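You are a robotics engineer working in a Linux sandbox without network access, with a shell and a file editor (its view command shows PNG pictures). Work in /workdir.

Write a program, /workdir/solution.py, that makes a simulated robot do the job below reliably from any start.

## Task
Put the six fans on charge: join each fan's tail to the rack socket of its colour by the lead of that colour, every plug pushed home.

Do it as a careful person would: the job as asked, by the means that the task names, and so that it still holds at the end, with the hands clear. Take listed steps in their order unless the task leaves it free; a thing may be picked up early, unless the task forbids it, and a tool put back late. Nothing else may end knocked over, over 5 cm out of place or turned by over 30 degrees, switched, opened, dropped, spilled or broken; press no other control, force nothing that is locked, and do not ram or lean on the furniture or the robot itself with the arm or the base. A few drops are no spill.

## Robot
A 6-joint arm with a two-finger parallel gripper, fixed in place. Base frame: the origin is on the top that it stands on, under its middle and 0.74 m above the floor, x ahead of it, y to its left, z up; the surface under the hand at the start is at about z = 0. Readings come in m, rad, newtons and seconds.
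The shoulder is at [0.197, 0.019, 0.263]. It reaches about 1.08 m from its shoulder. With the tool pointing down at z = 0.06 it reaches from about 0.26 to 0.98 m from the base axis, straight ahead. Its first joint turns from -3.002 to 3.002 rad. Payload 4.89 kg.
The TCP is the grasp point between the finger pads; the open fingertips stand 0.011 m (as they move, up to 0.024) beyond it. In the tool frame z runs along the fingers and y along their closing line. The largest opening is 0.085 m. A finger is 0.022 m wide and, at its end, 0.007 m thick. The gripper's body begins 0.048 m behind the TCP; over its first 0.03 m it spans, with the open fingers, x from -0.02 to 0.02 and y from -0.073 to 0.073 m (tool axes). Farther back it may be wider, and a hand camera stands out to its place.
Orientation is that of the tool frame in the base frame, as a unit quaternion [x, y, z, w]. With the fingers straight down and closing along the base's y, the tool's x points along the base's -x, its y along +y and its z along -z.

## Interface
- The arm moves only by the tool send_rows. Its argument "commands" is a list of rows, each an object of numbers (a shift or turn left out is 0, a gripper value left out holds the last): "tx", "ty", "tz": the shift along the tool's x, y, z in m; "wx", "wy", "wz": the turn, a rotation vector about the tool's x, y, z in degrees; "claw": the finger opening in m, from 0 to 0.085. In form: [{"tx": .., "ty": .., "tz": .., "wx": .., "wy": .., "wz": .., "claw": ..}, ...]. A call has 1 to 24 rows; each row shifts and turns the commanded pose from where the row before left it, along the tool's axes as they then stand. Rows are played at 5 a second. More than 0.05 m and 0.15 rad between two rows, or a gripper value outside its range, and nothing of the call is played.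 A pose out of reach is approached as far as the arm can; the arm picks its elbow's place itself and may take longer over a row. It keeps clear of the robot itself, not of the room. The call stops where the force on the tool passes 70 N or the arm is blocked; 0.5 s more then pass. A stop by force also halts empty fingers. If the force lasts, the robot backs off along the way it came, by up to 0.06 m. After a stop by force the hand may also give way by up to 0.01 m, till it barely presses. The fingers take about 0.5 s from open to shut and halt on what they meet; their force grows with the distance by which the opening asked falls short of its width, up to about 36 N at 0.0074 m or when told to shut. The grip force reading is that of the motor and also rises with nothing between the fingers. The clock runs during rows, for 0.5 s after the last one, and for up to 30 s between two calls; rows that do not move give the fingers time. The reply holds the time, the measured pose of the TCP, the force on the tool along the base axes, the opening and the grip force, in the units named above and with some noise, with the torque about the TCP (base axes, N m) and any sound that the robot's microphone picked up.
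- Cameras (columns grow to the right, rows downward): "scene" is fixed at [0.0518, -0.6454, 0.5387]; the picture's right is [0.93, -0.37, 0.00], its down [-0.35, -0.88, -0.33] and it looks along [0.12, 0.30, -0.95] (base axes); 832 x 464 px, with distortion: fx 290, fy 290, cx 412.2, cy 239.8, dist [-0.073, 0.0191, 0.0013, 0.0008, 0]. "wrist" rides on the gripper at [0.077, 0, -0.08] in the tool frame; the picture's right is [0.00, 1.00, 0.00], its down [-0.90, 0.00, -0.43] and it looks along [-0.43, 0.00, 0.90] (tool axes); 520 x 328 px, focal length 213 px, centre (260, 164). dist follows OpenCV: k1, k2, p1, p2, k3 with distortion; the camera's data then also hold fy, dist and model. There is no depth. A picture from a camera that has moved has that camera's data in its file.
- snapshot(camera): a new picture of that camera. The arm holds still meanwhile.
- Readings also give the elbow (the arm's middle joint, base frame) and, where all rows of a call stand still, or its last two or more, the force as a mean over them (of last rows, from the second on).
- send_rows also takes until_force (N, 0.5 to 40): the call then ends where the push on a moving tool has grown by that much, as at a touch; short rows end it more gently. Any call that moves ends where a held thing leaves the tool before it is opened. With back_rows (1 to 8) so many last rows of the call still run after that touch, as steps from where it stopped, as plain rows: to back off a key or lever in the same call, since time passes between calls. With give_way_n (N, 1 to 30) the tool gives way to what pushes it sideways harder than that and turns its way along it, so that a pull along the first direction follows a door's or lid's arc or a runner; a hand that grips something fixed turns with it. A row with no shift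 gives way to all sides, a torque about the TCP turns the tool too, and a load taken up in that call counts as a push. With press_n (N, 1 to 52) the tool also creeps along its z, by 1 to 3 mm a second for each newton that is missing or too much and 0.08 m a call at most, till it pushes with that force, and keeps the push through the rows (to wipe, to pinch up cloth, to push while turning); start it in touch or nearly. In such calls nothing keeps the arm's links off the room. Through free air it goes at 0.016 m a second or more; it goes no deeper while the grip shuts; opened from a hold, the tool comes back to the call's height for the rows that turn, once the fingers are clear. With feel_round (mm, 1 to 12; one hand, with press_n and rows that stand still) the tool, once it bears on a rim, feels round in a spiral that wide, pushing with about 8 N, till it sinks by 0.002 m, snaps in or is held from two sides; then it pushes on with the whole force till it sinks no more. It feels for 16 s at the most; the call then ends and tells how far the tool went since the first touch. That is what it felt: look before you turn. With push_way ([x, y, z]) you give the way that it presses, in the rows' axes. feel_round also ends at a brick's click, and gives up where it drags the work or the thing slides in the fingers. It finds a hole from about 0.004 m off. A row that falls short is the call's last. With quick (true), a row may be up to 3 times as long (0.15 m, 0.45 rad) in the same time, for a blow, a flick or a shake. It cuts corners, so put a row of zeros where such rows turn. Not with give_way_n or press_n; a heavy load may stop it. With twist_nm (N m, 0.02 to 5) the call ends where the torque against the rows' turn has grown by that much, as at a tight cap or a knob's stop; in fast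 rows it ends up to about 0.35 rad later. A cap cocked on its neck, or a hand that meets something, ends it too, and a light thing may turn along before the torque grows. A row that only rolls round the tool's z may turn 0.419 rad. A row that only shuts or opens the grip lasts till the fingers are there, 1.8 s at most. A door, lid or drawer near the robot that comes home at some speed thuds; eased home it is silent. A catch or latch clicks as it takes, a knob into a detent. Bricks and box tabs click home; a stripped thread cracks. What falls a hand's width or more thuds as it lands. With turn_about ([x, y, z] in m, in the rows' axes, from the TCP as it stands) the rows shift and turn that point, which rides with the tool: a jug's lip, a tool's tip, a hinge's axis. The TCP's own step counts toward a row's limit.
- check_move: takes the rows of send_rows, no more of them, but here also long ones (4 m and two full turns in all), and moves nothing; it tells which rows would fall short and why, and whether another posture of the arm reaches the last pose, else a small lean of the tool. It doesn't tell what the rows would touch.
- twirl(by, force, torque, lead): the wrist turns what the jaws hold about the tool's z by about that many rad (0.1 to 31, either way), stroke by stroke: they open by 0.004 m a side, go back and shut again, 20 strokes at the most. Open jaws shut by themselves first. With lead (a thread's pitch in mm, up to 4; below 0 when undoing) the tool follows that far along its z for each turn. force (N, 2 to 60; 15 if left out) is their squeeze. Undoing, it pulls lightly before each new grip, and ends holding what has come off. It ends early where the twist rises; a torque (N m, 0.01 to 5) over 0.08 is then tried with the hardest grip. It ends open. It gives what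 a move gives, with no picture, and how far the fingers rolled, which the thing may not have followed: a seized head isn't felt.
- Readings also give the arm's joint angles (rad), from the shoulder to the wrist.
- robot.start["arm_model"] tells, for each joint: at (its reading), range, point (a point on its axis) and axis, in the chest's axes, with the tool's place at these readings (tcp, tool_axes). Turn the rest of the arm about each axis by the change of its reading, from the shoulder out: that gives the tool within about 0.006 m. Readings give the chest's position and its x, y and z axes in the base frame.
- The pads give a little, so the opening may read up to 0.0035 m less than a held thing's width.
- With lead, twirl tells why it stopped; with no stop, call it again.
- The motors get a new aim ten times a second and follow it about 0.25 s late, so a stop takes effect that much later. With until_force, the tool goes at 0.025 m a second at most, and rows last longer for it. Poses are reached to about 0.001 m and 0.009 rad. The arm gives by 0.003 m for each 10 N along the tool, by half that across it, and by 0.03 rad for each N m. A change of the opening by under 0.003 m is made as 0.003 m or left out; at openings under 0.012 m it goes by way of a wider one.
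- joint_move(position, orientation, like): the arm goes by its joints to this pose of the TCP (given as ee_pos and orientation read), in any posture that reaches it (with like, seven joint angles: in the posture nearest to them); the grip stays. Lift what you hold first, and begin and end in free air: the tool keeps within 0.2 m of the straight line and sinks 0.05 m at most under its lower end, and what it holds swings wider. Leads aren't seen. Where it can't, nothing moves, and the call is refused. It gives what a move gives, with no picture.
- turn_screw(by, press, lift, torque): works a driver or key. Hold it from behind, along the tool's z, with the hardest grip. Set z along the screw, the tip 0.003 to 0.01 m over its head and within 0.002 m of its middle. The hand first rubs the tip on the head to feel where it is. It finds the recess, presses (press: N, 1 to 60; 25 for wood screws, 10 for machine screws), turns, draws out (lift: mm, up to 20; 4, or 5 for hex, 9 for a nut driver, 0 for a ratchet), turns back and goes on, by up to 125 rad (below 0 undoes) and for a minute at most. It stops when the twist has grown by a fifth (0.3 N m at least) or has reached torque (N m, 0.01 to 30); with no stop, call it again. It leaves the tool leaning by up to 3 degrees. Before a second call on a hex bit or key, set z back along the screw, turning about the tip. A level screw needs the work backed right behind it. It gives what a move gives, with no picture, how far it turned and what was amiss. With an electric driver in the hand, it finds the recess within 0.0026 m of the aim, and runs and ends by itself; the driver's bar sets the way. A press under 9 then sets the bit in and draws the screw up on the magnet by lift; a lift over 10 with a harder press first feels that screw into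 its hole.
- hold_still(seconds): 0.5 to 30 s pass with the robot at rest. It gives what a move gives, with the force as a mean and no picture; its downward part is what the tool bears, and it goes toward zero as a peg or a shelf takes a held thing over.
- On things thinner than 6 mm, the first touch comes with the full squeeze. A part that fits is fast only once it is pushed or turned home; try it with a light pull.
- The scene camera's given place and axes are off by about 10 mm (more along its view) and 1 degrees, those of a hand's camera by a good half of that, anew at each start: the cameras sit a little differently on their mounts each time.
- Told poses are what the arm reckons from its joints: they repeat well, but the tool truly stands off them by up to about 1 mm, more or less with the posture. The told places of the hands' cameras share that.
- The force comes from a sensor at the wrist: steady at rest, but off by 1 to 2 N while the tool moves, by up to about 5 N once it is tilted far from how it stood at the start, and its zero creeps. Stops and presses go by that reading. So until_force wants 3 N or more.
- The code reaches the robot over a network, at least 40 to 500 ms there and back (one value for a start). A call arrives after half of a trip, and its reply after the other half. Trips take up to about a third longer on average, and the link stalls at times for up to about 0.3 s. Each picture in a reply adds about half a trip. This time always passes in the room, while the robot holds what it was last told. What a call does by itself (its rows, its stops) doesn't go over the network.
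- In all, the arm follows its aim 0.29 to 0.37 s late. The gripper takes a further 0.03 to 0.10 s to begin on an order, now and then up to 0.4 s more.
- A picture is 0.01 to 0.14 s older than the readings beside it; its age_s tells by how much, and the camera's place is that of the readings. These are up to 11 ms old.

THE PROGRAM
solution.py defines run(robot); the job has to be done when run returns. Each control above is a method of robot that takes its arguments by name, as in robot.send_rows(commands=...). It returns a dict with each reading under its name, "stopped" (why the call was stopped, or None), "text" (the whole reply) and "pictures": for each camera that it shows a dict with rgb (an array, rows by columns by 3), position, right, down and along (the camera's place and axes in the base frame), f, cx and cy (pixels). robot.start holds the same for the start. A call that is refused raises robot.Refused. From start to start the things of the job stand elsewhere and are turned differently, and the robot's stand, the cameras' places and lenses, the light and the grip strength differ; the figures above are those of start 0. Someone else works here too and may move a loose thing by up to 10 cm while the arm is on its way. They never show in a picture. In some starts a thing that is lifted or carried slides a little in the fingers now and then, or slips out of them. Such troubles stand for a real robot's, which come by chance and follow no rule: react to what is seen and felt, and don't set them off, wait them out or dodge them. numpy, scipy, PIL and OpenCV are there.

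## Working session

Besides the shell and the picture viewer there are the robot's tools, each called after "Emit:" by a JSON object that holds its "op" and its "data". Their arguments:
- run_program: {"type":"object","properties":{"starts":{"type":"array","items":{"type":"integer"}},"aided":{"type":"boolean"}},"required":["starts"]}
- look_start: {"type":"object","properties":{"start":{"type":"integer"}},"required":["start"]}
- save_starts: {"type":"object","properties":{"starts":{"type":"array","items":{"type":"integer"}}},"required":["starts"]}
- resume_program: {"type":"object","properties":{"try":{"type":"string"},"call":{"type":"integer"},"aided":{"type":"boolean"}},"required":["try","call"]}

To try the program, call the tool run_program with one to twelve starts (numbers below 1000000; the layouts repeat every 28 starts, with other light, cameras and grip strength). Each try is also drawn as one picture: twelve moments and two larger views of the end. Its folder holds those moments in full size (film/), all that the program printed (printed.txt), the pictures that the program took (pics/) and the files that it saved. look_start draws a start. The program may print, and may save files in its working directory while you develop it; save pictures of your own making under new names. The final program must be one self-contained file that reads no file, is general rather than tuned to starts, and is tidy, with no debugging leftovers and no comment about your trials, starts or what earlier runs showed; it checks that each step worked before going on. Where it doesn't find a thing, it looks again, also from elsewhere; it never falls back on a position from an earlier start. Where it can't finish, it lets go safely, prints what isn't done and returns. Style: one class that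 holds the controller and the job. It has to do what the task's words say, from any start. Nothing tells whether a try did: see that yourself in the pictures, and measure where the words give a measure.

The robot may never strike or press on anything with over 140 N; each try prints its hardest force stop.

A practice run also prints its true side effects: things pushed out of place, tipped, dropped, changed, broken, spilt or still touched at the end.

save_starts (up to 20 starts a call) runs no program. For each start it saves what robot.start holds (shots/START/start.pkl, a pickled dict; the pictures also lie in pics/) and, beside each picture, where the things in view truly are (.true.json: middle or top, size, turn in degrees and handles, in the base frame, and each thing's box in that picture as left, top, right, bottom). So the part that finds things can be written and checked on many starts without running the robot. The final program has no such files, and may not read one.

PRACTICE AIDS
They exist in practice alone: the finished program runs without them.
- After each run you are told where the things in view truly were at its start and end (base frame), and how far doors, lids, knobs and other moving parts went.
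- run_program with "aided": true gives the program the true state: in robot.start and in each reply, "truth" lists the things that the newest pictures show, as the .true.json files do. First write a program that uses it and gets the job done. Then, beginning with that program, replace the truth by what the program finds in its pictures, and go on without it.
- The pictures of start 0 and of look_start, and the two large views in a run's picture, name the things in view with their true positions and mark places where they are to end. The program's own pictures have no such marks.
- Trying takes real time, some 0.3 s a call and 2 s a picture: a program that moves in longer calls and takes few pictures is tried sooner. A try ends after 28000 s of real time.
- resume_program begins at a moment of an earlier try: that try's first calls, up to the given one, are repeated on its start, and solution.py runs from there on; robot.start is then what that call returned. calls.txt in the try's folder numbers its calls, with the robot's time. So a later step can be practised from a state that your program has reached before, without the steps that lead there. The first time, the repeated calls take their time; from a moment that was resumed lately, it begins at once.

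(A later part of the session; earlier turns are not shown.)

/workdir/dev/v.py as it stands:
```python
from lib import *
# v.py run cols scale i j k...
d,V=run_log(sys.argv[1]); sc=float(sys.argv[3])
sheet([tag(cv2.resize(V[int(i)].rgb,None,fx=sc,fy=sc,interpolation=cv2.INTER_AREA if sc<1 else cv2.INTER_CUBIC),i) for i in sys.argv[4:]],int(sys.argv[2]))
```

Emit:
{"op": "run_program", "data": {"starts": [1341,3045,3121,3109,3092,3043,3135,3011,3122,3087,3017,3022], "aided": true}}

```text
start 1341: the program ran to its end; ended at 518 s after 371 calls; force stops 0; side effects: none; picture: runs/043_start1341/film.png
truly, at the start (base frame, m): white lead middle [0.143, -0.397, 0.002]; small white plug middle [0.216, -0.366, 0.004], turned -86.0 degrees; large white plug middle [0.219, -0.419, 0.005], turned -86.0 degrees; pink lead middle [0.078, -0.298, 0.002]; small pink plug middle [0.156, -0.281, 0.004], turned -97.0 degrees; large pink plug middle [0.149, -0.334, 0.005], turned -97.0 degrees; green lead middle [0.183, -0.608, 0.002]; small green plug middle [0.261, -0.593, 0.004], turned -98.0 degrees; large green plug middle [0.253, -0.645, 0.005], turned -98.0 degrees; blue lead middle [0.146, -0.493, 0.002]; small blue plug middle [0.217, -0.459, 0.004], turned -83.0 degrees; large blue plug middle [0.223, -0.512, 0.005], turned -83.0 degrees; yellow lead middle [0.115, -0.817, 0.002]; small yellow plug middle [0.178, -0.769, 0.004], turned -72.0 degrees; large yellow plug middle [0.194, -0.819, 0.005], turned -72.0 degrees; purple lead middle [0.198, -0.685, 0.002]
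truly, at the end (base frame, m): white lead middle [0.233, -0.281, 0.026]; small white plug middle [0.305, -0.259, 0.06], turned -90.0 degrees; large white plug middle [0.304, -0.312, 0.026], turned -90.0 degrees; pink lead middle [0.233, -0.392, 0.029]; small pink plug middle [0.305, -0.369, 0.06], turned -90.0 degrees; large pink plug middle [0.304, -0.422, 0.026], turned -90.0 degrees; green lead middle [0.233, -0.502, 0.03]; small green plug middle [0.305, -0.479, 0.061], turned -90.0 degrees; large green plug middle [0.304, -0.532, 0.027], turned -90.0 degrees; blue lead middle [0.233, -0.612, 0.029]; small blue plug middle [0.305, -0.589, 0.06], turned -90.0 degrees; large blue plug middle [0.305, -0.642, 0.027], turned -90.0 degrees; yellow lead middle [0.234, -0.721, 0.027]; small yellow plug middle [0.306, -0.699, 0.06], turned -90.0 degrees; large yellow plug middle [0.305, -0.752, 0.027], turned -90.0 degrees; purple lead middle [0.234, -0.832, 0.029]
All six fans are on charge.
home 12 pictures 73 sim 518 real 657 cpu 40

start 3045: the program ran to its end; ended at 539 s after 383 calls; force stops 0; side effects: none; picture: runs/043_start3045/film.png
truly, at the start (base frame, m): white lead middle [0.137, 0.388, 0.002]; small white plug middle [0.065, 0.42, 0.004], turned 47.0 degrees; large white plug middle [0.101, 0.458, 0.005], turned 47.0 degrees; pink lead middle [0.084, 0.329, 0.002]; small pink plug middle [0.005, 0.32, 0.004], turned 77.0 degrees; large pink plug middle [0.018, 0.372, 0.005], turned 77.0 degrees; green lead middle [0.352, 0.544, 0.002]; small green plug middle [0.275, 0.561, 0.004], turned 58.0 degrees; large green plug middle [0.303, 0.606, 0.005], turned 58.0 degrees; blue lead middle [0.2, 0.46, 0.002]; small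 blue plug middle [0.131, 0.5, 0.004], turned 41.0 degrees; large blue plug middle [0.172, 0.534, 0.005], turned 41.0 degrees; yellow lead middle [0.466, 0.704, 0.002]; small yellow plug middle [0.398, 0.744, 0.004], turned 41.0 degrees; large yellow plug middle [0.439, 0.778, 0.005], turned 41.0 degrees; purple lead middle [0.4, 0.629, 0.002]
truly, at the end (base frame, m): white lead middle [0.019, 0.344, 0.027]; small white plug middle [-0.046, 0.38, 0.06], turned 44.0 degrees; large white plug middle [-0.007, 0.416, 0.027], turned 45.0 degrees; pink lead middle [0.1, 0.42, 0.029]; small pink plug middle [0.033, 0.456, 0.06], turned 44.0 degrees; large pink plug middle [0.072, 0.493, 0.026], turned 44.0 degrees; green lead middle [0.178, 0.496, 0.027]; small green plug middle [0.112, 0.533, 0.06], turned 44.0 degrees; large green plug middle [0.151, 0.568, 0.027], turned 44.0 degrees; blue lead middle [0.258, 0.572, 0.029]; small blue plug middle [0.192, 0.609, 0.06], turned 44.0 degrees; large blue plug middle [0.23, 0.645, 0.026], turned 44.0 degrees; yellow lead middle [0.337, 0.649, 0.029]; small yellow plug middle [0.271, 0.685, 0.061], turned 44.0 degrees; large yellow plug middle [0.31, 0.721, 0.027], turned 44.0 degrees; purple lead middle [0.417, 0.725, 0.029]
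All six fans are on charge.
home 12 pictures 73 sim 538 real 655 cpu 41

start 3121: the program ran to its end; ended at 591 s after 377 calls; force stops 0; side effects: none; picture: runs/043_start3121/film.png
truly, at the start (base frame, m): white lead middle [0.7, -0.11, 0.003]; small white plug middle [0.719, -0.187, 0.004], turned 175.0 degrees; large white plug middle [0.667, -0.181, 0.005], turned 174.0 degrees; pink lead middle [0.82, -0.183, 0.002]; small pink plug middle [0.832, -0.261, 0.004], turned 170.0 degrees; large pink plug middle [0.78, -0.251, 0.005], turned 170.0 degrees; green lead middle [0.508, -0.155, 0.002]; small green plug middle [0.511, -0.234, 0.004], turned 163.0 degrees; large green plug middle [0.46, -0.218, 0.005], turned 163.0 degrees; blue lead middle [0.653, -0.188, 0.002]; small blue plug middle [0.682, -0.262, 0.004], turned -178.0 degrees; large blue plug middle [0.629, -0.264, 0.005], turned -178.0 degrees; yellow lead middle [0.306, -0.091, 0.003]; small yellow plug middle [0.338, -0.164, 0.005], turned -176.0 degrees; large yellow plug middle [0.284, -0.167, 0.005], turned -175.0 degrees; purple lead middle [0.332, -0.147, 0.002]
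truly, at the end (base frame, m): white lead middle [0.805, -0.218, 0.029]; small white plug middle [0.829, -0.29, 0.06], turned -179.0 degrees; large white plug middle [0.776, -0.29, 0.026], turned -178.0 degrees; pink lead middle [0.696, -0.221, 0.027]; small pink plug middle [0.719, -0.292, 0.06], turned -179.0 degrees; large pink plug middle [0.666, -0.292, 0.027], turned -179.0 degrees; green lead middle [0.586, -0.222, 0.027]; small green plug middle [0.609, -0.294, 0.06], turned -179.0 degrees; large green plug middle [0.556, -0.293, 0.027], turned -178.0 degrees; blue lead middle [0.475, -0.224, 0.028]; small blue plug middle [0.499, -0.295, 0.06], turned -179.0 degrees; large blue plug middle [0.446, -0.295, 0.026], turned -179.0 degrees; yellow lead middle [0.367, -0.228, 0.026]; small yellow plug middle [0.389, -0.297, 0.062], turned -179.0 degrees; large yellow plug middle [0.336, -0.297, 0.026], turned -179.0 degrees; purple lead middle [0.256, -0.227, 0.027]
All six fans are on charge.
home 12 pictures 73 sim 591 real 726 cpu 40

start 3109: the program ran to its end; ended at 523 s after 372 calls; force stops 0; side effects: none; picture: runs/043_start3109/film.png
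truly, at the start (base frame, m): white lead middle [0.164, -0.363, 0.002]; small white plug middle [0.243, -0.36, 0.004], turned -107.0 degrees; large white plug middle [0.227, -0.41, 0.005], turned -107.0 degrees; pink lead middle [0.18, -0.255, 0.002]; small pink plug middle [0.247, -0.213, 0.004], turned -77.0 degrees; large pink plug middle [0.259, -0.265, 0.005], turned -77.0 degrees; green lead middle [0.161, -0.596, 0.002]; small green plug middle [0.231, -0.559, 0.004], turned -81.0 degrees; large green plug middle [0.238, -0.612, 0.005], turned -81.0 degrees; blue lead middle [0.145, -0.464, 0.002]; small blue plug middle [0.224, -0.455, 0.004], turned -102.0 degrees; large blue plug middle [0.212, -0.506, 0.005], turned -102.0 degrees; yellow lead middle [0.172, -0.894, 0.002]; small yellow plug middle [0.232, -0.842, 0.004], turned -68.0 degrees; large yellow plug middle [0.251, -0.891, 0.005], turned -68.0 degrees; purple lead middle [0.135, -0.758, 0.002]
truly, at the end (base frame, m): white lead middle [0.234, -0.262, 0.027]; small white plug middle [0.305, -0.241, 0.06], turned -92.0 degrees; large white plug middle [0.303, -0.294, 0.027], turned -91.0 degrees; pink lead middle [0.229, -0.372, 0.03]; small pink plug middle [0.302, -0.351, 0.06], turned -92.0 degrees; large pink plug middle [0.3, -0.404, 0.026], turned -92.0 degrees; green lead middle [0.227, -0.482, 0.028]; small green plug middle [0.299, -0.461, 0.06], turned -92.0 degrees; large green plug middle [0.297, -0.514, 0.027], turned -91.0 degrees; blue lead middle [0.223, -0.592, 0.029]; small blue plug middle [0.296, -0.571, 0.06], turned -92.0 degrees; large blue plug middle [0.294, -0.624, 0.026], turned -92.0 degrees; yellow lead middle [0.22, -0.702, 0.03]; small yellow plug middle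 [0.293, -0.681, 0.061], turned -92.0 degrees; large yellow plug middle [0.29, -0.734, 0.027], turned -92.0 degrees; purple lead middle [0.216, -0.812, 0.03]
All six fans are on charge.
home 12 pictures 73 sim 522 real 643 cpu 43

start 3092: the program ran to its end; ended at 508 s after 377 calls; force stops 0; side effects: none; picture: runs/043_start3092/film.png
truly, at the start (base frame, m): white lead middle [0.353, -0.158, 0.002]; small white plug middle [0.402, -0.096, 0.004], turned -57.0 degrees; large white plug middle [0.431, -0.141, 0.005], turned -57.0 degrees; pink lead middle [0.291, -0.021, 0.002]; small pink plug middle [0.342, 0.04, 0.004], turned -59.0 degrees; large pink plug middle [0.369, -0.005, 0.005], turned -58.0 degrees; green lead middle [0.546, -0.289, 0.002]; small green plug middle [0.601, -0.232, 0.004], turned -63.0 degrees; large green plug middle [0.624, -0.28, 0.005], turned -63.0 degrees; blue lead middle [0.476, -0.227, 0.002]; small blue plug middle [0.51, -0.156, 0.004], turned -45.0 degrees; large blue plug middle [0.547, -0.194, 0.005], turned -45.0 degrees; yellow lead middle [0.705, -0.439, 0.002]; small yellow plug middle [0.738, -0.366, 0.004], turned -43.0 degrees; large yellow plug middle [0.776, -0.403, 0.005], turned -43.0 degrees; purple lead middle [0.576, -0.406, 0.002]
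truly, at the end (base frame, m): white lead middle [0.35, -0.035, 0.028]; small white plug middle [0.385, 0.031, 0.06], turned -45.0 degrees; large white plug middle [0.422, -0.007, 0.027], turned -44.0 degrees; pink lead middle [0.428, -0.114, 0.029]; small pink plug middle [0.463, -0.047, 0.06], turned -45.0 degrees; large pink plug middle [0.5, -0.085, 0.026], turned -45.0 degrees; green lead middle [0.506, -0.191, 0.028]; small green plug middle [0.541, -0.125, 0.06], turned -45.0 degrees; large green plug middle [0.578, -0.163, 0.026], turned -45.0 degrees; blue lead middle [0.584, -0.269, 0.029]; small blue plug middle [0.619, -0.202, 0.06], turned -45.0 degrees; large blue plug middle [0.656, -0.241, 0.026], turned -45.0 degrees; yellow lead middle [0.661, -0.347, 0.029]; small yellow plug middle [0.696, -0.28, 0.061], turned -45.0 degrees; large yellow plug middle [0.733, -0.319, 0.027], turned -45.0 degrees; purple lead middle [0.739, -0.425, 0.03]
All six fans are on charge.
home 12 pictures 73 sim 508 real 621 cpu 41

start 3043: the program ran to its end; ended at 498 s after 371 calls; force stops 0; side effects: none; picture: runs/043_start3043/film.png
truly, at the start (base frame, m): white lead middle [0.173, 0.362, 0.002]; small white plug middle [0.123, 0.423, 0.004], turned 20.0 degrees; large white plug middle [0.173, 0.441, 0.005], turned 20.0 degrees; pink lead middle [0.094, 0.297, 0.002]; small pink plug middle [0.031, 0.345, 0.004], turned 34.0 degrees; large pink plug middle [0.075, 0.374, 0.005], turned 34.0 degrees; green lead middle [0.333, 0.541, 0.002]; small green plug middle [0.26, 0.572, 0.004], turned 48.0 degrees; large green plug middle [0.296, 0.611, 0.005], turned 48.0 degrees; blue lead middle [0.223, 0.479, 0.002]; small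 blue plug middle [0.151, 0.512, 0.004], turned 46.0 degrees; large blue plug middle [0.189, 0.55, 0.005], turned 46.0 degrees; yellow lead middle [0.513, 0.617, 0.002]; small yellow plug middle [0.444, 0.656, 0.004], turned 42.0 degrees; large yellow plug middle [0.484, 0.691, 0.005], turned 42.0 degrees; purple lead middle [0.37, 0.614, 0.002]
truly, at the end (base frame, m): white lead middle [0.047, 0.359, 0.026]; small white plug middle [-0.019, 0.394, 0.06], turned 44.0 degrees; large white plug middle [0.02, 0.432, 0.027], turned 45.0 degrees; pink lead middle [0.127, 0.436, 0.03]; small pink plug middle [0.06, 0.472, 0.06], turned 44.0 degrees; large pink plug middle [0.098, 0.509, 0.026], turned 44.0 degrees; green lead middle [0.205, 0.513, 0.029]; small green plug middle [0.139, 0.549, 0.06], turned 44.0 degrees; large green plug middle [0.177, 0.586, 0.026], turned 45.0 degrees; blue lead middle [0.283, 0.591, 0.028]; small blue plug middle [0.217, 0.626, 0.06], turned 44.0 degrees; large blue plug middle [0.256, 0.663, 0.027], turned 44.0 degrees; yellow lead middle [0.362, 0.668, 0.03]; small yellow plug middle [0.295, 0.703, 0.061], turned 44.0 degrees; large yellow plug middle [0.334, 0.74, 0.027], turned 45.0 degrees; purple lead middle [0.441, 0.744, 0.03]
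All six fans are on charge.
home 12 pictures 73 sim 498 real 637 cpu 40

start 3135: the program ran to its end; ended at 614 s after 383 calls; force stops 0; side effects: none; picture: runs/043_start3135/film.png
truly, at the start (base frame, m): white lead middle [0.239, 0.373, 0.002]; small white plug middle [0.16, 0.368, 0.004], turned 75.0 degrees; large white plug middle [0.174, 0.419, 0.005], turned 75.0 degrees; pink lead middle [0.316, 0.282, 0.002]; small pink plug middle [0.24, 0.261, 0.004], turned 87.0 degrees; large pink plug middle [0.244, 0.314, 0.005], turned 87.0 degrees; green lead middle [0.229, 0.594, 0.002]; small green plug middle [0.157, 0.563, 0.004], turned 94.0 degrees; large green plug middle [0.153, 0.616, 0.005], turned 94.0 degrees; blue lead middle [0.245, 0.516, 0.002]; small blue plug middle [0.178, 0.474, 0.004], turned 103.0 degrees; large blue plug middle [0.167, 0.526, 0.005], turned 103.0 degrees; yellow lead middle [0.234, 0.86, 0.002]; small yellow plug middle [0.16, 0.83, 0.004], turned 94.0 degrees; large yellow plug middle [0.158, 0.883, 0.005], turned 94.0 degrees; purple lead middle [0.29, 0.683, 0.002]
truly, at the end (base frame, m): white lead middle [0.19, 0.243, 0.027]; small white plug middle [0.119, 0.219, 0.06], turned 91.0 degrees; large white plug middle [0.119, 0.272, 0.027], turned 92.0 degrees; pink lead middle [0.188, 0.354, 0.029]; small pink plug middle [0.116, 0.329, 0.06], turned 91.0 degrees; large pink plug middle [0.116, 0.382, 0.026], turned 91.0 degrees; green lead middle [0.185, 0.463, 0.027]; small green plug middle [0.114, 0.439, 0.06], turned 91.0 degrees; large green plug middle [0.114, 0.492, 0.027], turned 91.0 degrees; blue lead middle [0.183, 0.574, 0.03]; small blue plug middle [0.111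, 0.549, 0.06], turned 91.0 degrees; large blue plug middle [0.11, 0.602, 0.027], turned 92.0 degrees; yellow lead middle [0.18, 0.684, 0.029]; small yellow plug middle [0.108, 0.659, 0.061], turned 91.0 degrees; large yellow plug middle [0.108, 0.712, 0.027], turned 92.0 degrees; purple lead middle [0.177, 0.793, 0.029]
All six fans are on charge.
home 12 pictures 73 sim 614 real 744 cpu 42

start 3011: the program ran to its end; ended at 552 s after 389 calls; force stops 0; side effects: none; picture: runs/043_start3011/film.png
truly, at the start (base frame, m): white lead middle [0.102, -0.462, 0.003]; small white plug middle [0.18, -0.445, 0.004], turned -96.0 degrees; large white plug middle [0.172, -0.498, 0.005], turned -97.0 degrees; pink lead middle [0.116, -0.265, 0.002]; small pink plug middle [0.194, -0.277, 0.004], turned -118.0 degrees; large pink plug middle [0.169, -0.324, 0.005], turned -118.0 degrees; green lead middle [0.136, -0.6, 0.002]; small green plug middle [0.206, -0.563, 0.004], turned -81.0 degrees; large green plug middle [0.213, -0.616, 0.005], turned -81.0 degrees; blue lead middle [0.175, -0.485, 0.003]; small blue plug middle [0.238, -0.432, 0.004], turned -86.0 degrees; large blue plug middle [0.241, -0.485, 0.005], turned -86.0 degrees; yellow lead middle [0.175, -0.863, 0.002]; small yellow plug middle [0.249, -0.834, 0.004], turned -88.0 degrees; large yellow plug middle [0.251, -0.887, 0.005], turned -88.0 degrees; purple lead middle [0.159, -0.695, 0.002]
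truly, at the end (base frame, m): white lead middle [0.208, -0.247, 0.029]; small white plug middle [0.28, -0.223, 0.06], turned -89.0 degrees; large white plug middle [0.28, -0.276, 0.026], turned -89.0 degrees; pink lead middle [0.211, -0.358, 0.028]; small pink plug middle [0.282, -0.333, 0.06], turned -89.0 degrees; large pink plug middle [0.282, -0.387, 0.026], turned -88.0 degrees; green lead middle [0.213, -0.467, 0.028]; small green plug middle [0.284, -0.443, 0.06], turned -89.0 degrees; large green plug middle [0.285, -0.496, 0.027], turned -88.0 degrees; blue lead middle [0.222, -0.6, 0.031]; small blue plug middle [0.287, -0.553, 0.06], turned -89.0 degrees; large blue plug middle [0.287, -0.607, 0.026], turned -89.0 degrees; yellow lead middle [0.218, -0.688, 0.027]; small yellow plug middle [0.289, -0.663, 0.06], turned -89.0 degrees; large yellow plug middle [0.29, -0.717, 0.027], turned -88.0 degrees; purple lead middle [0.22, -0.797, 0.029]
All six fans are on charge.
home 12 pictures 76 sim 552 real 686 cpu 45

start 3122: the program ran to its end; ended at 523 s after 374 calls; force stops 0; side effects: none; picture: runs/043_start3122/film.png
truly, at the start (base frame, m): white lead middle [0.145, -0.365, 0.002]; small white plug middle [0.222, -0.345, 0.004], turned -95.0 degrees; large white plug middle [0.217, -0.398, 0.005], turned -95.0 degrees; pink lead middle [0.123, -0.286, 0.002]; small pink plug middle [0.197, -0.257, 0.004], turned -88.0 degrees; large pink plug middle [0.198, -0.31, 0.005], turned -87.0 degrees; green lead middle [0.144, -0.603, 0.002]; small green plug middle [0.211, -0.561, 0.004], turned -77.0 degrees; large green plug middle [0.222, -0.612, 0.005], turned -77.0 degrees; blue lead middle [0.139, -0.471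, 0.002]; small blue plug middle [0.215, -0.45, 0.004], turned -94.0 degrees; large blue plug middle [0.211, -0.503, 0.005], turned -94.0 degrees; yellow lead middle [0.172, -0.822, 0.002]; small yellow plug middle [0.251, -0.834, 0.004], turned -118.0 degrees; large yellow plug middle [0.225, -0.881, 0.005], turned -118.0 degrees; purple lead middle [0.179, -0.722, 0.002]
truly, at the end (base frame, m): white lead middle [0.215, -0.296, 0.028]; small white plug middle [0.287, -0.272, 0.06], turned -89.0 degrees; large white plug middle [0.288, -0.325, 0.026], turned -89.0 degrees; pink lead middle [0.219, -0.406, 0.027]; small pink plug middle [0.29, -0.382, 0.06], turned -89.0 degrees; large pink plug middle [0.29, -0.435, 0.027], turned -88.0 degrees; green lead middle [0.221, -0.516, 0.03]; small green plug middle [0.292, -0.492, 0.06], turned -89.0 degrees; large green plug middle [0.293, -0.545, 0.026], turned -88.0 degrees; blue lead middle [0.224, -0.626, 0.029]; small blue plug middle [0.295, -0.602, 0.06], turned -89.0 degrees; large blue plug middle [0.296, -0.655, 0.027], turned -89.0 degrees; yellow lead middle [0.226, -0.736, 0.029]; small yellow plug middle [0.298, -0.712, 0.061], turned -89.0 degrees; large yellow plug middle [0.298, -0.765, 0.027], turned -88.0 degrees; purple lead middle [0.229, -0.846, 0.029]
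All six fans are on charge.
home 12 pictures 73 sim 523 real 661 cpu 42

start 3087: the program ran to its end; ended at 96 s after 141 calls; force stops 0; side effects: none; picture: runs/043_start3087/film.png
truly, at the start (base frame, m): white lead middle [0.223, 0.364, 0.002]; small white plug middle [0.149, 0.336, 0.004], turned 92.0 degrees; large white plug middle [0.148, 0.389, 0.005], turned 92.0 degrees; pink lead middle [0.31, 0.318, 0.002]; small pink plug middle [0.25, 0.266, 0.004], turned 112.0 degrees; large pink plug middle [0.231, 0.316, 0.005], turned 112.0 degrees; green lead middle [0.224, 0.603, 0.006]; small green plug middle [0.149, 0.576, 0.004], turned 81.0 degrees; large green plug middle [0.158, 0.628, 0.005], turned 81.0 degrees; blue lead middle [0.252, 0.469, 0.002]; small blue plug middle [0.173, 0.459, 0.004], turned 78.0 degrees; large blue plug middle [0.185, 0.511, 0.005], turned 78.0 degrees; yellow lead middle [0.24, 0.813, 0.002]; small yellow plug middle [0.161, 0.809, 0.004], turned 75.0 degrees; large yellow plug middle [0.176, 0.859, 0.005], turned 75.0 degrees; purple lead middle [0.291, 0.654, 0.003]
truly, at the end (base frame, m): white lead middle [0.223, 0.364, 0.002]; small white plug middle [0.149, 0.336, 0.004], turned 92.0 degrees; large white plug middle [0.148, 0.389, 0.005], turned 92.0 degrees; pink lead middle [0.31, 0.318, 0.002]; small pink plug middle [0.25, 0.266, 0.004], turned 112.0 degrees; large pink plug middle [0.231, 0.316, 0.005], turned 112.0 degrees; green lead middle [0.224, 0.603, 0.006]; small green plug middle [0.149, 0.576, 0.004], turned 81.0 degrees; large green plug middle [0.158, 0.628, 0.005], turned 81.0 degrees; blue lead middle [0.252, 0.469, 0.002]; small blue plug middle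 [0.173, 0.459, 0.004], turned 78.0 degrees; large blue plug middle [0.185, 0.511, 0.005], turned 78.0 degrees; yellow lead middle [0.24, 0.813, 0.002]; small yellow plug middle [0.161, 0.809, 0.004], turned 75.0 degrees; large yellow plug middle [0.176, 0.859, 0.005], turned 75.0 degrees; purple lead middle [0.291, 0.654, 0.003]
Stopped: the rack's sockets were not found.
Not done. These plugs are not home: large white, small white, large pink, small pink, large green, small green, large blue, small blue, large yellow, small yellow, large purple, small purple
home 0 pictures 18 sim 96 real 90 cpu 2

start 3017: the program ran to its end; ended at 602 s after 389 calls; force stops 0; side effects: none; picture: runs/043_start3017/film.png
truly, at the start (base frame, m): white lead middle [0.137, 0.388, 0.002]; small white plug middle [0.065, 0.42, 0.004], turned 47.0 degrees; large white plug middle [0.101, 0.458, 0.005], turned 47.0 degrees; pink lead middle [0.084, 0.329, 0.002]; small pink plug middle [0.005, 0.32, 0.004], turned 77.0 degrees; large pink plug middle [0.018, 0.372, 0.005], turned 77.0 degrees; green lead middle [0.352, 0.544, 0.002]; small green plug middle [0.275, 0.561, 0.004], turned 58.0 degrees; large green plug middle [0.303, 0.606, 0.005], turned 58.0 degrees; blue lead middle [0.2, 0.46, 0.002]; small blue plug middle [0.131, 0.5, 0.004], turned 41.0 degrees; large blue plug middle [0.172, 0.534, 0.005], turned 41.0 degrees; yellow lead middle [0.466, 0.704, 0.002]; small yellow plug middle [0.398, 0.744, 0.004], turned 41.0 degrees; large yellow plug middle [0.439, 0.778, 0.005], turned 41.0 degrees; purple lead middle [0.4, 0.629, 0.002]
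truly, at the end (base frame, m): white lead middle [0.019, 0.344, 0.027]; small white plug middle [-0.046, 0.38, 0.06], turned 44.0 degrees; large white plug middle [-0.007, 0.416, 0.027], turned 44.0 degrees; pink lead middle [0.1, 0.42, 0.029]; small pink plug middle [0.033, 0.456, 0.06], turned 44.0 degrees; large pink plug middle [0.072, 0.492, 0.026], turned 44.0 degrees; green lead middle [0.178, 0.496, 0.027]; small green plug middle [0.112, 0.532, 0.06], turned 44.0 degrees; large green plug middle [0.151, 0.569, 0.027], turned 44.0 degrees; blue lead middle [0.258, 0.573, 0.028]; small blue plug middle [0.192, 0.609, 0.06], turned 44.0 degrees; large blue plug middle [0.231, 0.645, 0.026], turned 44.0 degrees; yellow lead middle [0.337, 0.649, 0.029]; small yellow plug middle [0.271, 0.685, 0.06], turned 44.0 degrees; large yellow plug middle [0.31, 0.721, 0.027], turned 44.0 degrees; purple lead middle [0.417, 0.725, 0.029]
All six fans are on charge.
home 12 pictures 73 sim 602 real 710 cpu 43

start 3022: the program ran to its end; ended at 557 s after 391 calls; force stops 0; side effects: none; picture: runs/043_start3022/film.png
truly, at the start (base frame, m): white lead middle [0.754, -0.131, 0.002]; small white plug middle [0.75, -0.21, 0.004], turned 158.0 degrees; large white plug middle [0.701, -0.19, 0.005], turned 158.0 degrees; pink lead middle [0.83, -0.179, 0.002]; small pink plug middle [0.852, -0.255, 0.004], turned 178.0 degrees; large pink plug middle [0.799, -0.252, 0.005], turned 178.0 degrees; green lead middle [0.477, -0.135, 0.003]; small green plug middle [0.501, -0.209, 0.005], turned 179.0 degrees; large green plug middle [0.454, -0.21, 0.005], turned -178.0 degrees; blue lead middle [0.533, -0.155, 0.004]; small blue plug middle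 [0.597, -0.202, 0.004], turned -145.0 degrees; large blue plug middle [0.553, -0.231, 0.005], turned -145.0 degrees; yellow lead middle [0.314, -0.102, 0.002]; small yellow plug middle [0.328, -0.18, 0.004], turned 172.0 degrees; large yellow plug middle [0.276, -0.172, 0.005], turned 172.0 degrees; purple lead middle [0.391, -0.193, 0.002]
truly, at the end (base frame, m): white lead middle [0.806, -0.226, 0.027]; small white plug middle [0.828, -0.298, 0.06], turned 180.0 degrees; large white plug middle [0.775, -0.297, 0.027], turned 180.0 degrees; pink lead middle [0.695, -0.225, 0.029]; small pink plug middle [0.717, -0.297, 0.06], turned 180.0 degrees; large pink plug middle [0.665, -0.296, 0.026], turned 180.0 degrees; green lead middle [0.588, -0.226, 0.027]; small green plug middle [0.608, -0.296, 0.061], turned 180.0 degrees; large green plug middle [0.554, -0.295, 0.027], turned 180.0 degrees; blue lead middle [0.475, -0.224, 0.028]; small blue plug middle [0.498, -0.296, 0.06], turned 180.0 degrees; large blue plug middle [0.444, -0.295, 0.027], turned 180.0 degrees; yellow lead middle [0.366, -0.224, 0.027]; small yellow plug middle [0.388, -0.295, 0.06], turned 180.0 degrees; large yellow plug middle [0.334, -0.294, 0.026], turned 180.0 degrees; purple lead middle [0.256, -0.222, 0.028]
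All six fans are on charge.
home 12 pictures 76 sim 556 real 738 cpu 45
```

```bash
cd /workdir; python3 dev/s.py 043 | cut -c1-190; cd dev; python3 v.py 043_start3087 3 1 0 2 3 4 5 6 7 8 9
```

```text
== 043_start1341 home 12 pictures 73 sim 518 real 657 cpu 40 | aside 3 folds 0 impass 1 lag 0
 484 STEP v66 connect small green awk 0.00 covered  loose 2 
 500  JIGGLE green small 3.1
 503  jiggled True 5.9
   insp [0.0, -0.7, -0.8, -0.6, -0.9, -0.9, -0.9, -1.3, -1.3, -0.5, -1.0, -0.9]
== 043_start3011 home 12 pictures 76 sim 552 real 686 cpu 45 | aside 3 folds 2 impass 0 lag 0
 242 STEP v34 connect small purple awk 1.00 covered {'blue'} loose 10 home 3
 269 STEP v39 connect large yellow awk 0.00 covered {'blue'}
 296  ends v42 [-1.4 -1.6] TRUE [-58.6, -165.0, 24.4] 0 88
 350 STEP v50 connect large white awk 0.89 covered {'blue'} loose 6 home 6
   insp [-0.9, -1.1, -1.2, -0.3, -0.7, -0.3, -1.4, -0.5, -1.0, -0.5, -0.9, -0.2]
== 043_start3017 home 12 pictures 73 sim 602 real 710 cpu 43 | aside 3 folds 2 impass 9 lag 4
   insp [-1.7, -1.0, -0.1, -0.7, -0.5, -0.4, -1.5, -0.7, -1.5, -0.7, -1.0, -0.5]
== 043_start3022 home 12 pictures 76 sim 556 real 738 cpu 45 | aside 3 folds 2 impass 0 lag 0
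 108 STEP v18 connect small pink awk 0.00 covered {'blue', '
 123  JIGGLE pink small 2.8
 127  jiggled True 6.3
 251 STEP v35 connect large purple awk 0.00 covered {'blue',
 281  JIGGLE purple large 7.2
 285  jiggled True 9.3
 377 STEP v51 lay_aside large green awk 1.20 covered {'blue', 'green'} loose 4 home 8
 472 STEP v63 connect large green awk 2.20 covered {'green'} loose 2 home 10
 476  seen v64 [-147.1, -147.9, 4.9] -68 flat roll -7 cost 0.09 TRUE [-146.0, -147.6, 6.5] -67 80
 481 SETBACK a finger came down on something
 491 STEP v66 connect large green awk 2.29 covered {'green'} loose 2 home 10
 495  seen v67 [-147.2, -147.9, 5.0] -67 flat roll 6 cost 0.09 TRUE [-146.0, -147.6, 6.5] -68 80
 526 STEP v69 connect small green awk 1.20 covered {'green'} loose 2 home 11
   insp [-0.6, -0.7, -0.6, -0.7, -1.8, -1.4, -1.1, -0.4, -0.9, -0.5, -1.6, -0.9]
== 043_start3043 home 12 pictures 73 sim 498 real 637 cpu 40 | aside 3 folds 0 impass 3 lag 0
   insp [-1.1, -0.6, -0.5, -0.5, -0.7, -0.6, -1.3, -1.5, -0.9, -0.7, -0.8, -0.6]
== 043_start3045 home 12 pictures 73 sim 538 real 655 cpu 41 | aside 3 folds 2 impass 7 lag 3
   insp [-0.8, -0.7, -0.3, -0.7, -1.2, -0.7, -1.5, -1.0, -1.1, -0.8, -0.7, -0.7]
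== 043_start3087 home 0 pictures 18 sim 96 real 90 cpu 2 | aside 0 folds 0 impass 85 lag 0

  12   SHORT [-63.9, 235.0, 320.0] [-64.3, 235.4, 424.2] [-64.2, 235.2, 424.3] None [0.902, -0.089, 0.0, 1.714, 4.76, -1.573, 0.972]
  18   SHORT [-50.0, 240.0, 120.0] [-31.8, 231.1, 423.0] [-31.8, 231.1, 423.0] None [0.902, -0.089, 0.0, 1.716, 4.763, -1.573, 0.972]
  23   SHORT [-30.0, 170.0, 120.0] [-31.3, 232.2, 421.2] [-31.4, 232.3, 421.1] None [0.895, -0.086, 0.0, 1.721, 4.758, -1.566, 0.963]
  28   SHORT [-30.0, 80.0, 130.0] [-31.3, 232.3, 420.2] [-31.3, 232.3, 420.2] None [0.895, -0.086, 0.0, 1.723, 4.761, -1.566, 0.963]
  33   SHORT [-50.0, 20.0, 120.0] [-30.6, 232.4, 418.3] [-30.6, 232.4, 418.3] None [0.892, -0.082, 0.0, 1.728, 4.76, -1.562, 0.962]
  38   SHORT [-30.0, -30.0, 130.0] [-29.6, 232.9, 417.4] [-29.6, 232.9, 417.4] None [0.894, -0.084, 0.0, 1.731, 4.763, -1.562, 0.963]
  43   SHORT [-13.3, -90.9, 120.0] [-29.0, 233.3, 415.3] [-29.0, 233.3, 415.3] None [0.892, -0.082, 0.0, 1.737, 4.761, -1.559, 0.962]
  48   SHORT [-38.4, -81.7, 120.0] [-29.3, 233.4, 414.2] [-29.3, 233.4, 414.2] None [0.888, -0.077, 0.0, 1.738, 4.76, -1.555, 0.958]
  53   SHORT [-33.9, -73.9, 130.0] [-28.0, 233.7, 413.4] [-28.1, 233.7, 413.4] None [0.89, -0.079, 0.0, 1.742, 4.761, -1.555, 0.958]
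  58   SHORT [-70.0, 200.0, 120.0] [-28.1, 233.7, 413.4] [-28.1, 233.7, 413.4] None [0.89, -0.079, 0.0, 1.742, 4.761, -1.555, 0.958]
  63   SHORT [-50.0, 130.0, 120.0] [-28.8, 234.6, 410.9] [-28.8, 234.5, 411.0] None [0.883, -0.077, 0.0, 1.747, 4.761, -1.552, 0.951]
  68   SHORT [-50.0, 40.0, 130.0] [-28.0, 234.9, 410.1] [-28.0, 234.8, 410.1] None [0.881, -0.075, 0.0, 1.751, 4.76, -1.548, 0.949]
  72   SHORT [-70.0, -20.0, 120.0] [-27.9, 234.8, 409.0] [-27.9, 234.9, 409.0] None [0.881, -0.075, 0.0, 1.752, 4.761, -1.548, 0.949]
  77   SHORT [-42.2, -32.4, 130.0] [-27.7, 236.5, 408.2] [-27.6, 236.4, 408.2] None [0.876, -0.073, 0.0, 1.758, 4.758, -1.546, 0.944]
  82   SHORT [-20.2, -88.9, 120.0] [-26.9, 236.6, 405.8] [-26.8, 236.6, 405.8] None [0.874, -0.072, 0.0, 1.763, 4.76, -1.543, 0.942]
  88   SHORT [-50.9, -80.4, 120.0] [-25.7, 237.2, 404.5] [-25.8, 237.2, 404.5] None [0.876, -0.073, 0.0, 1.768, 4.761, -1.543, 0.944]
  92   SHORT [-47.6, -72.5, 130.0] [-25.6, 237.2, 403.4] [-25.6, 237.2, 403.4] None [0.873, -0.068, 0.0, 1.768, 4.76, -1.539, 0.939]
  92 SETBACK the rack's sockets were not found
   insp []
== 043_start3092 home 12 pictures 73 sim 508 real 621 cpu 41 | aside 3 folds 2 impass 0 lag 2
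   insp [-1.3, -0.6, -0.8, -0.8, -0.7, -0.9, -1.8, -0.8, -0.9, -0.4, -0.9, -1.2]
== 043_start3109 home 12 pictures 73 sim 522 real 643 cpu 43 | aside 3 folds 0 impass 0 lag 2
 135 STEP v23 connect large white awk 0.00 covered  loose 10
 168  JIGGLE white large 7.9
 172  jiggled True 9.3
   insp [-1.5, -0.7, -1.2, -1.1, -1.4, -1.0, -1.7, -1.6, -1.1, -0.2, -0.6, -0.8]
== 043_start3121 home 12 pictures 73 sim 591 real 726 cpu 40 | aside 3 folds 0 impass 0 lag 0
 435 STEP v55 connect large purple awk 0.00 covered  loose 4
 467  JIGGLE purple large 5.7
 472  jiggled True 10.1
 478 STEP v58 connect small purple awk 0.00 covered  loose 4
 496  JIGGLE purple small 3.9
 500  jiggled True 7.0
 549 STEP v66 connect small yellow awk 0.00 covered  loose 2
 550  seen v67 [-71.9, -108.0, 4.5] 10 flat roll 0 cost 0.10 TRUE [-73.2, -108.2, 7.6] 12 78
 566  JIGGLE yellow small 4.4
 573  jiggled True 8.6
   insp [-1.0, -1.1, -0.4, -0.7, -1.0, -0.8, -0.9, -0.7, -0.6, -1.1, -1.3, -1.3]
== 043_start3122 home 12 pictures 73 sim 523 real 661 cpu 42 | aside 3 folds 0 impass 4 lag 0
 106 STEP v18 connect small white awk 0.00 covered  loose 12
 122  JIGGLE white small 3.4
 125  jiggled True 7.0
 172 STEP v27 connect large pink awk 0.00 covered  loose 10 
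 200  HOLE pink large [0.0, 0.0, 0.0]
 236 STEP v35 connect large green awk 0.00 covered  loose 8 
 261  HOLE green large [0.0, 0.0, 0.0]
 271 STEP v38 connect small green awk 0.00 covered  loose 8 
 282  HOLE green small [0.0, 0.0, 0.0]
 333 STEP v47 connect large purple awk 0.00 covered  loose 6
 357  HOLE purple large [0.0, 0.0, 0.0]
 368 STEP v50 connect small purple awk 0.00 covered  loose 6
 379  HOLE purple small [0.0, 0.0, 0.0]
 395 STEP v55 connect large blue awk 0.00 covered  loose 4 h
 420  HOLE blue large [0.0, 0.0, 0.0]
 456 STEP v63 connect large yellow awk 0.00 covered  loose 2
 481  HOLE yellow large [0.0, 0.0, 0.0]
 492 STEP v66 connect small yellow awk 0.00 covered  loose 2
 502  HOLE yellow small [0.0, 0.0, 0.0]
   insp [-0.9, -0.7, -1.0, -1.6, -0.7, -0.6, -1.7, -1.8, -0.5, 0.0, -0.4, -0.5]
== 043_start3135 home 12 pictures 73 sim 614 real 744 cpu 42 | aside 3 folds 4 impass 2 lag 0
 331 STEP v38 connect small blue awk 1.00 covered  loose 8 home 5
 361 STEP v43 connect large green awk 0.00 covered  loose 6 
 393  JIGGLE green large 7.7
 397  jiggled True 9.4
   insp [-0.6, -0.3, -0.6, -0.3, -1.2, 0.3, -1.1, -0.2, -0.7, -0.7, -0.6, -0.3]
```

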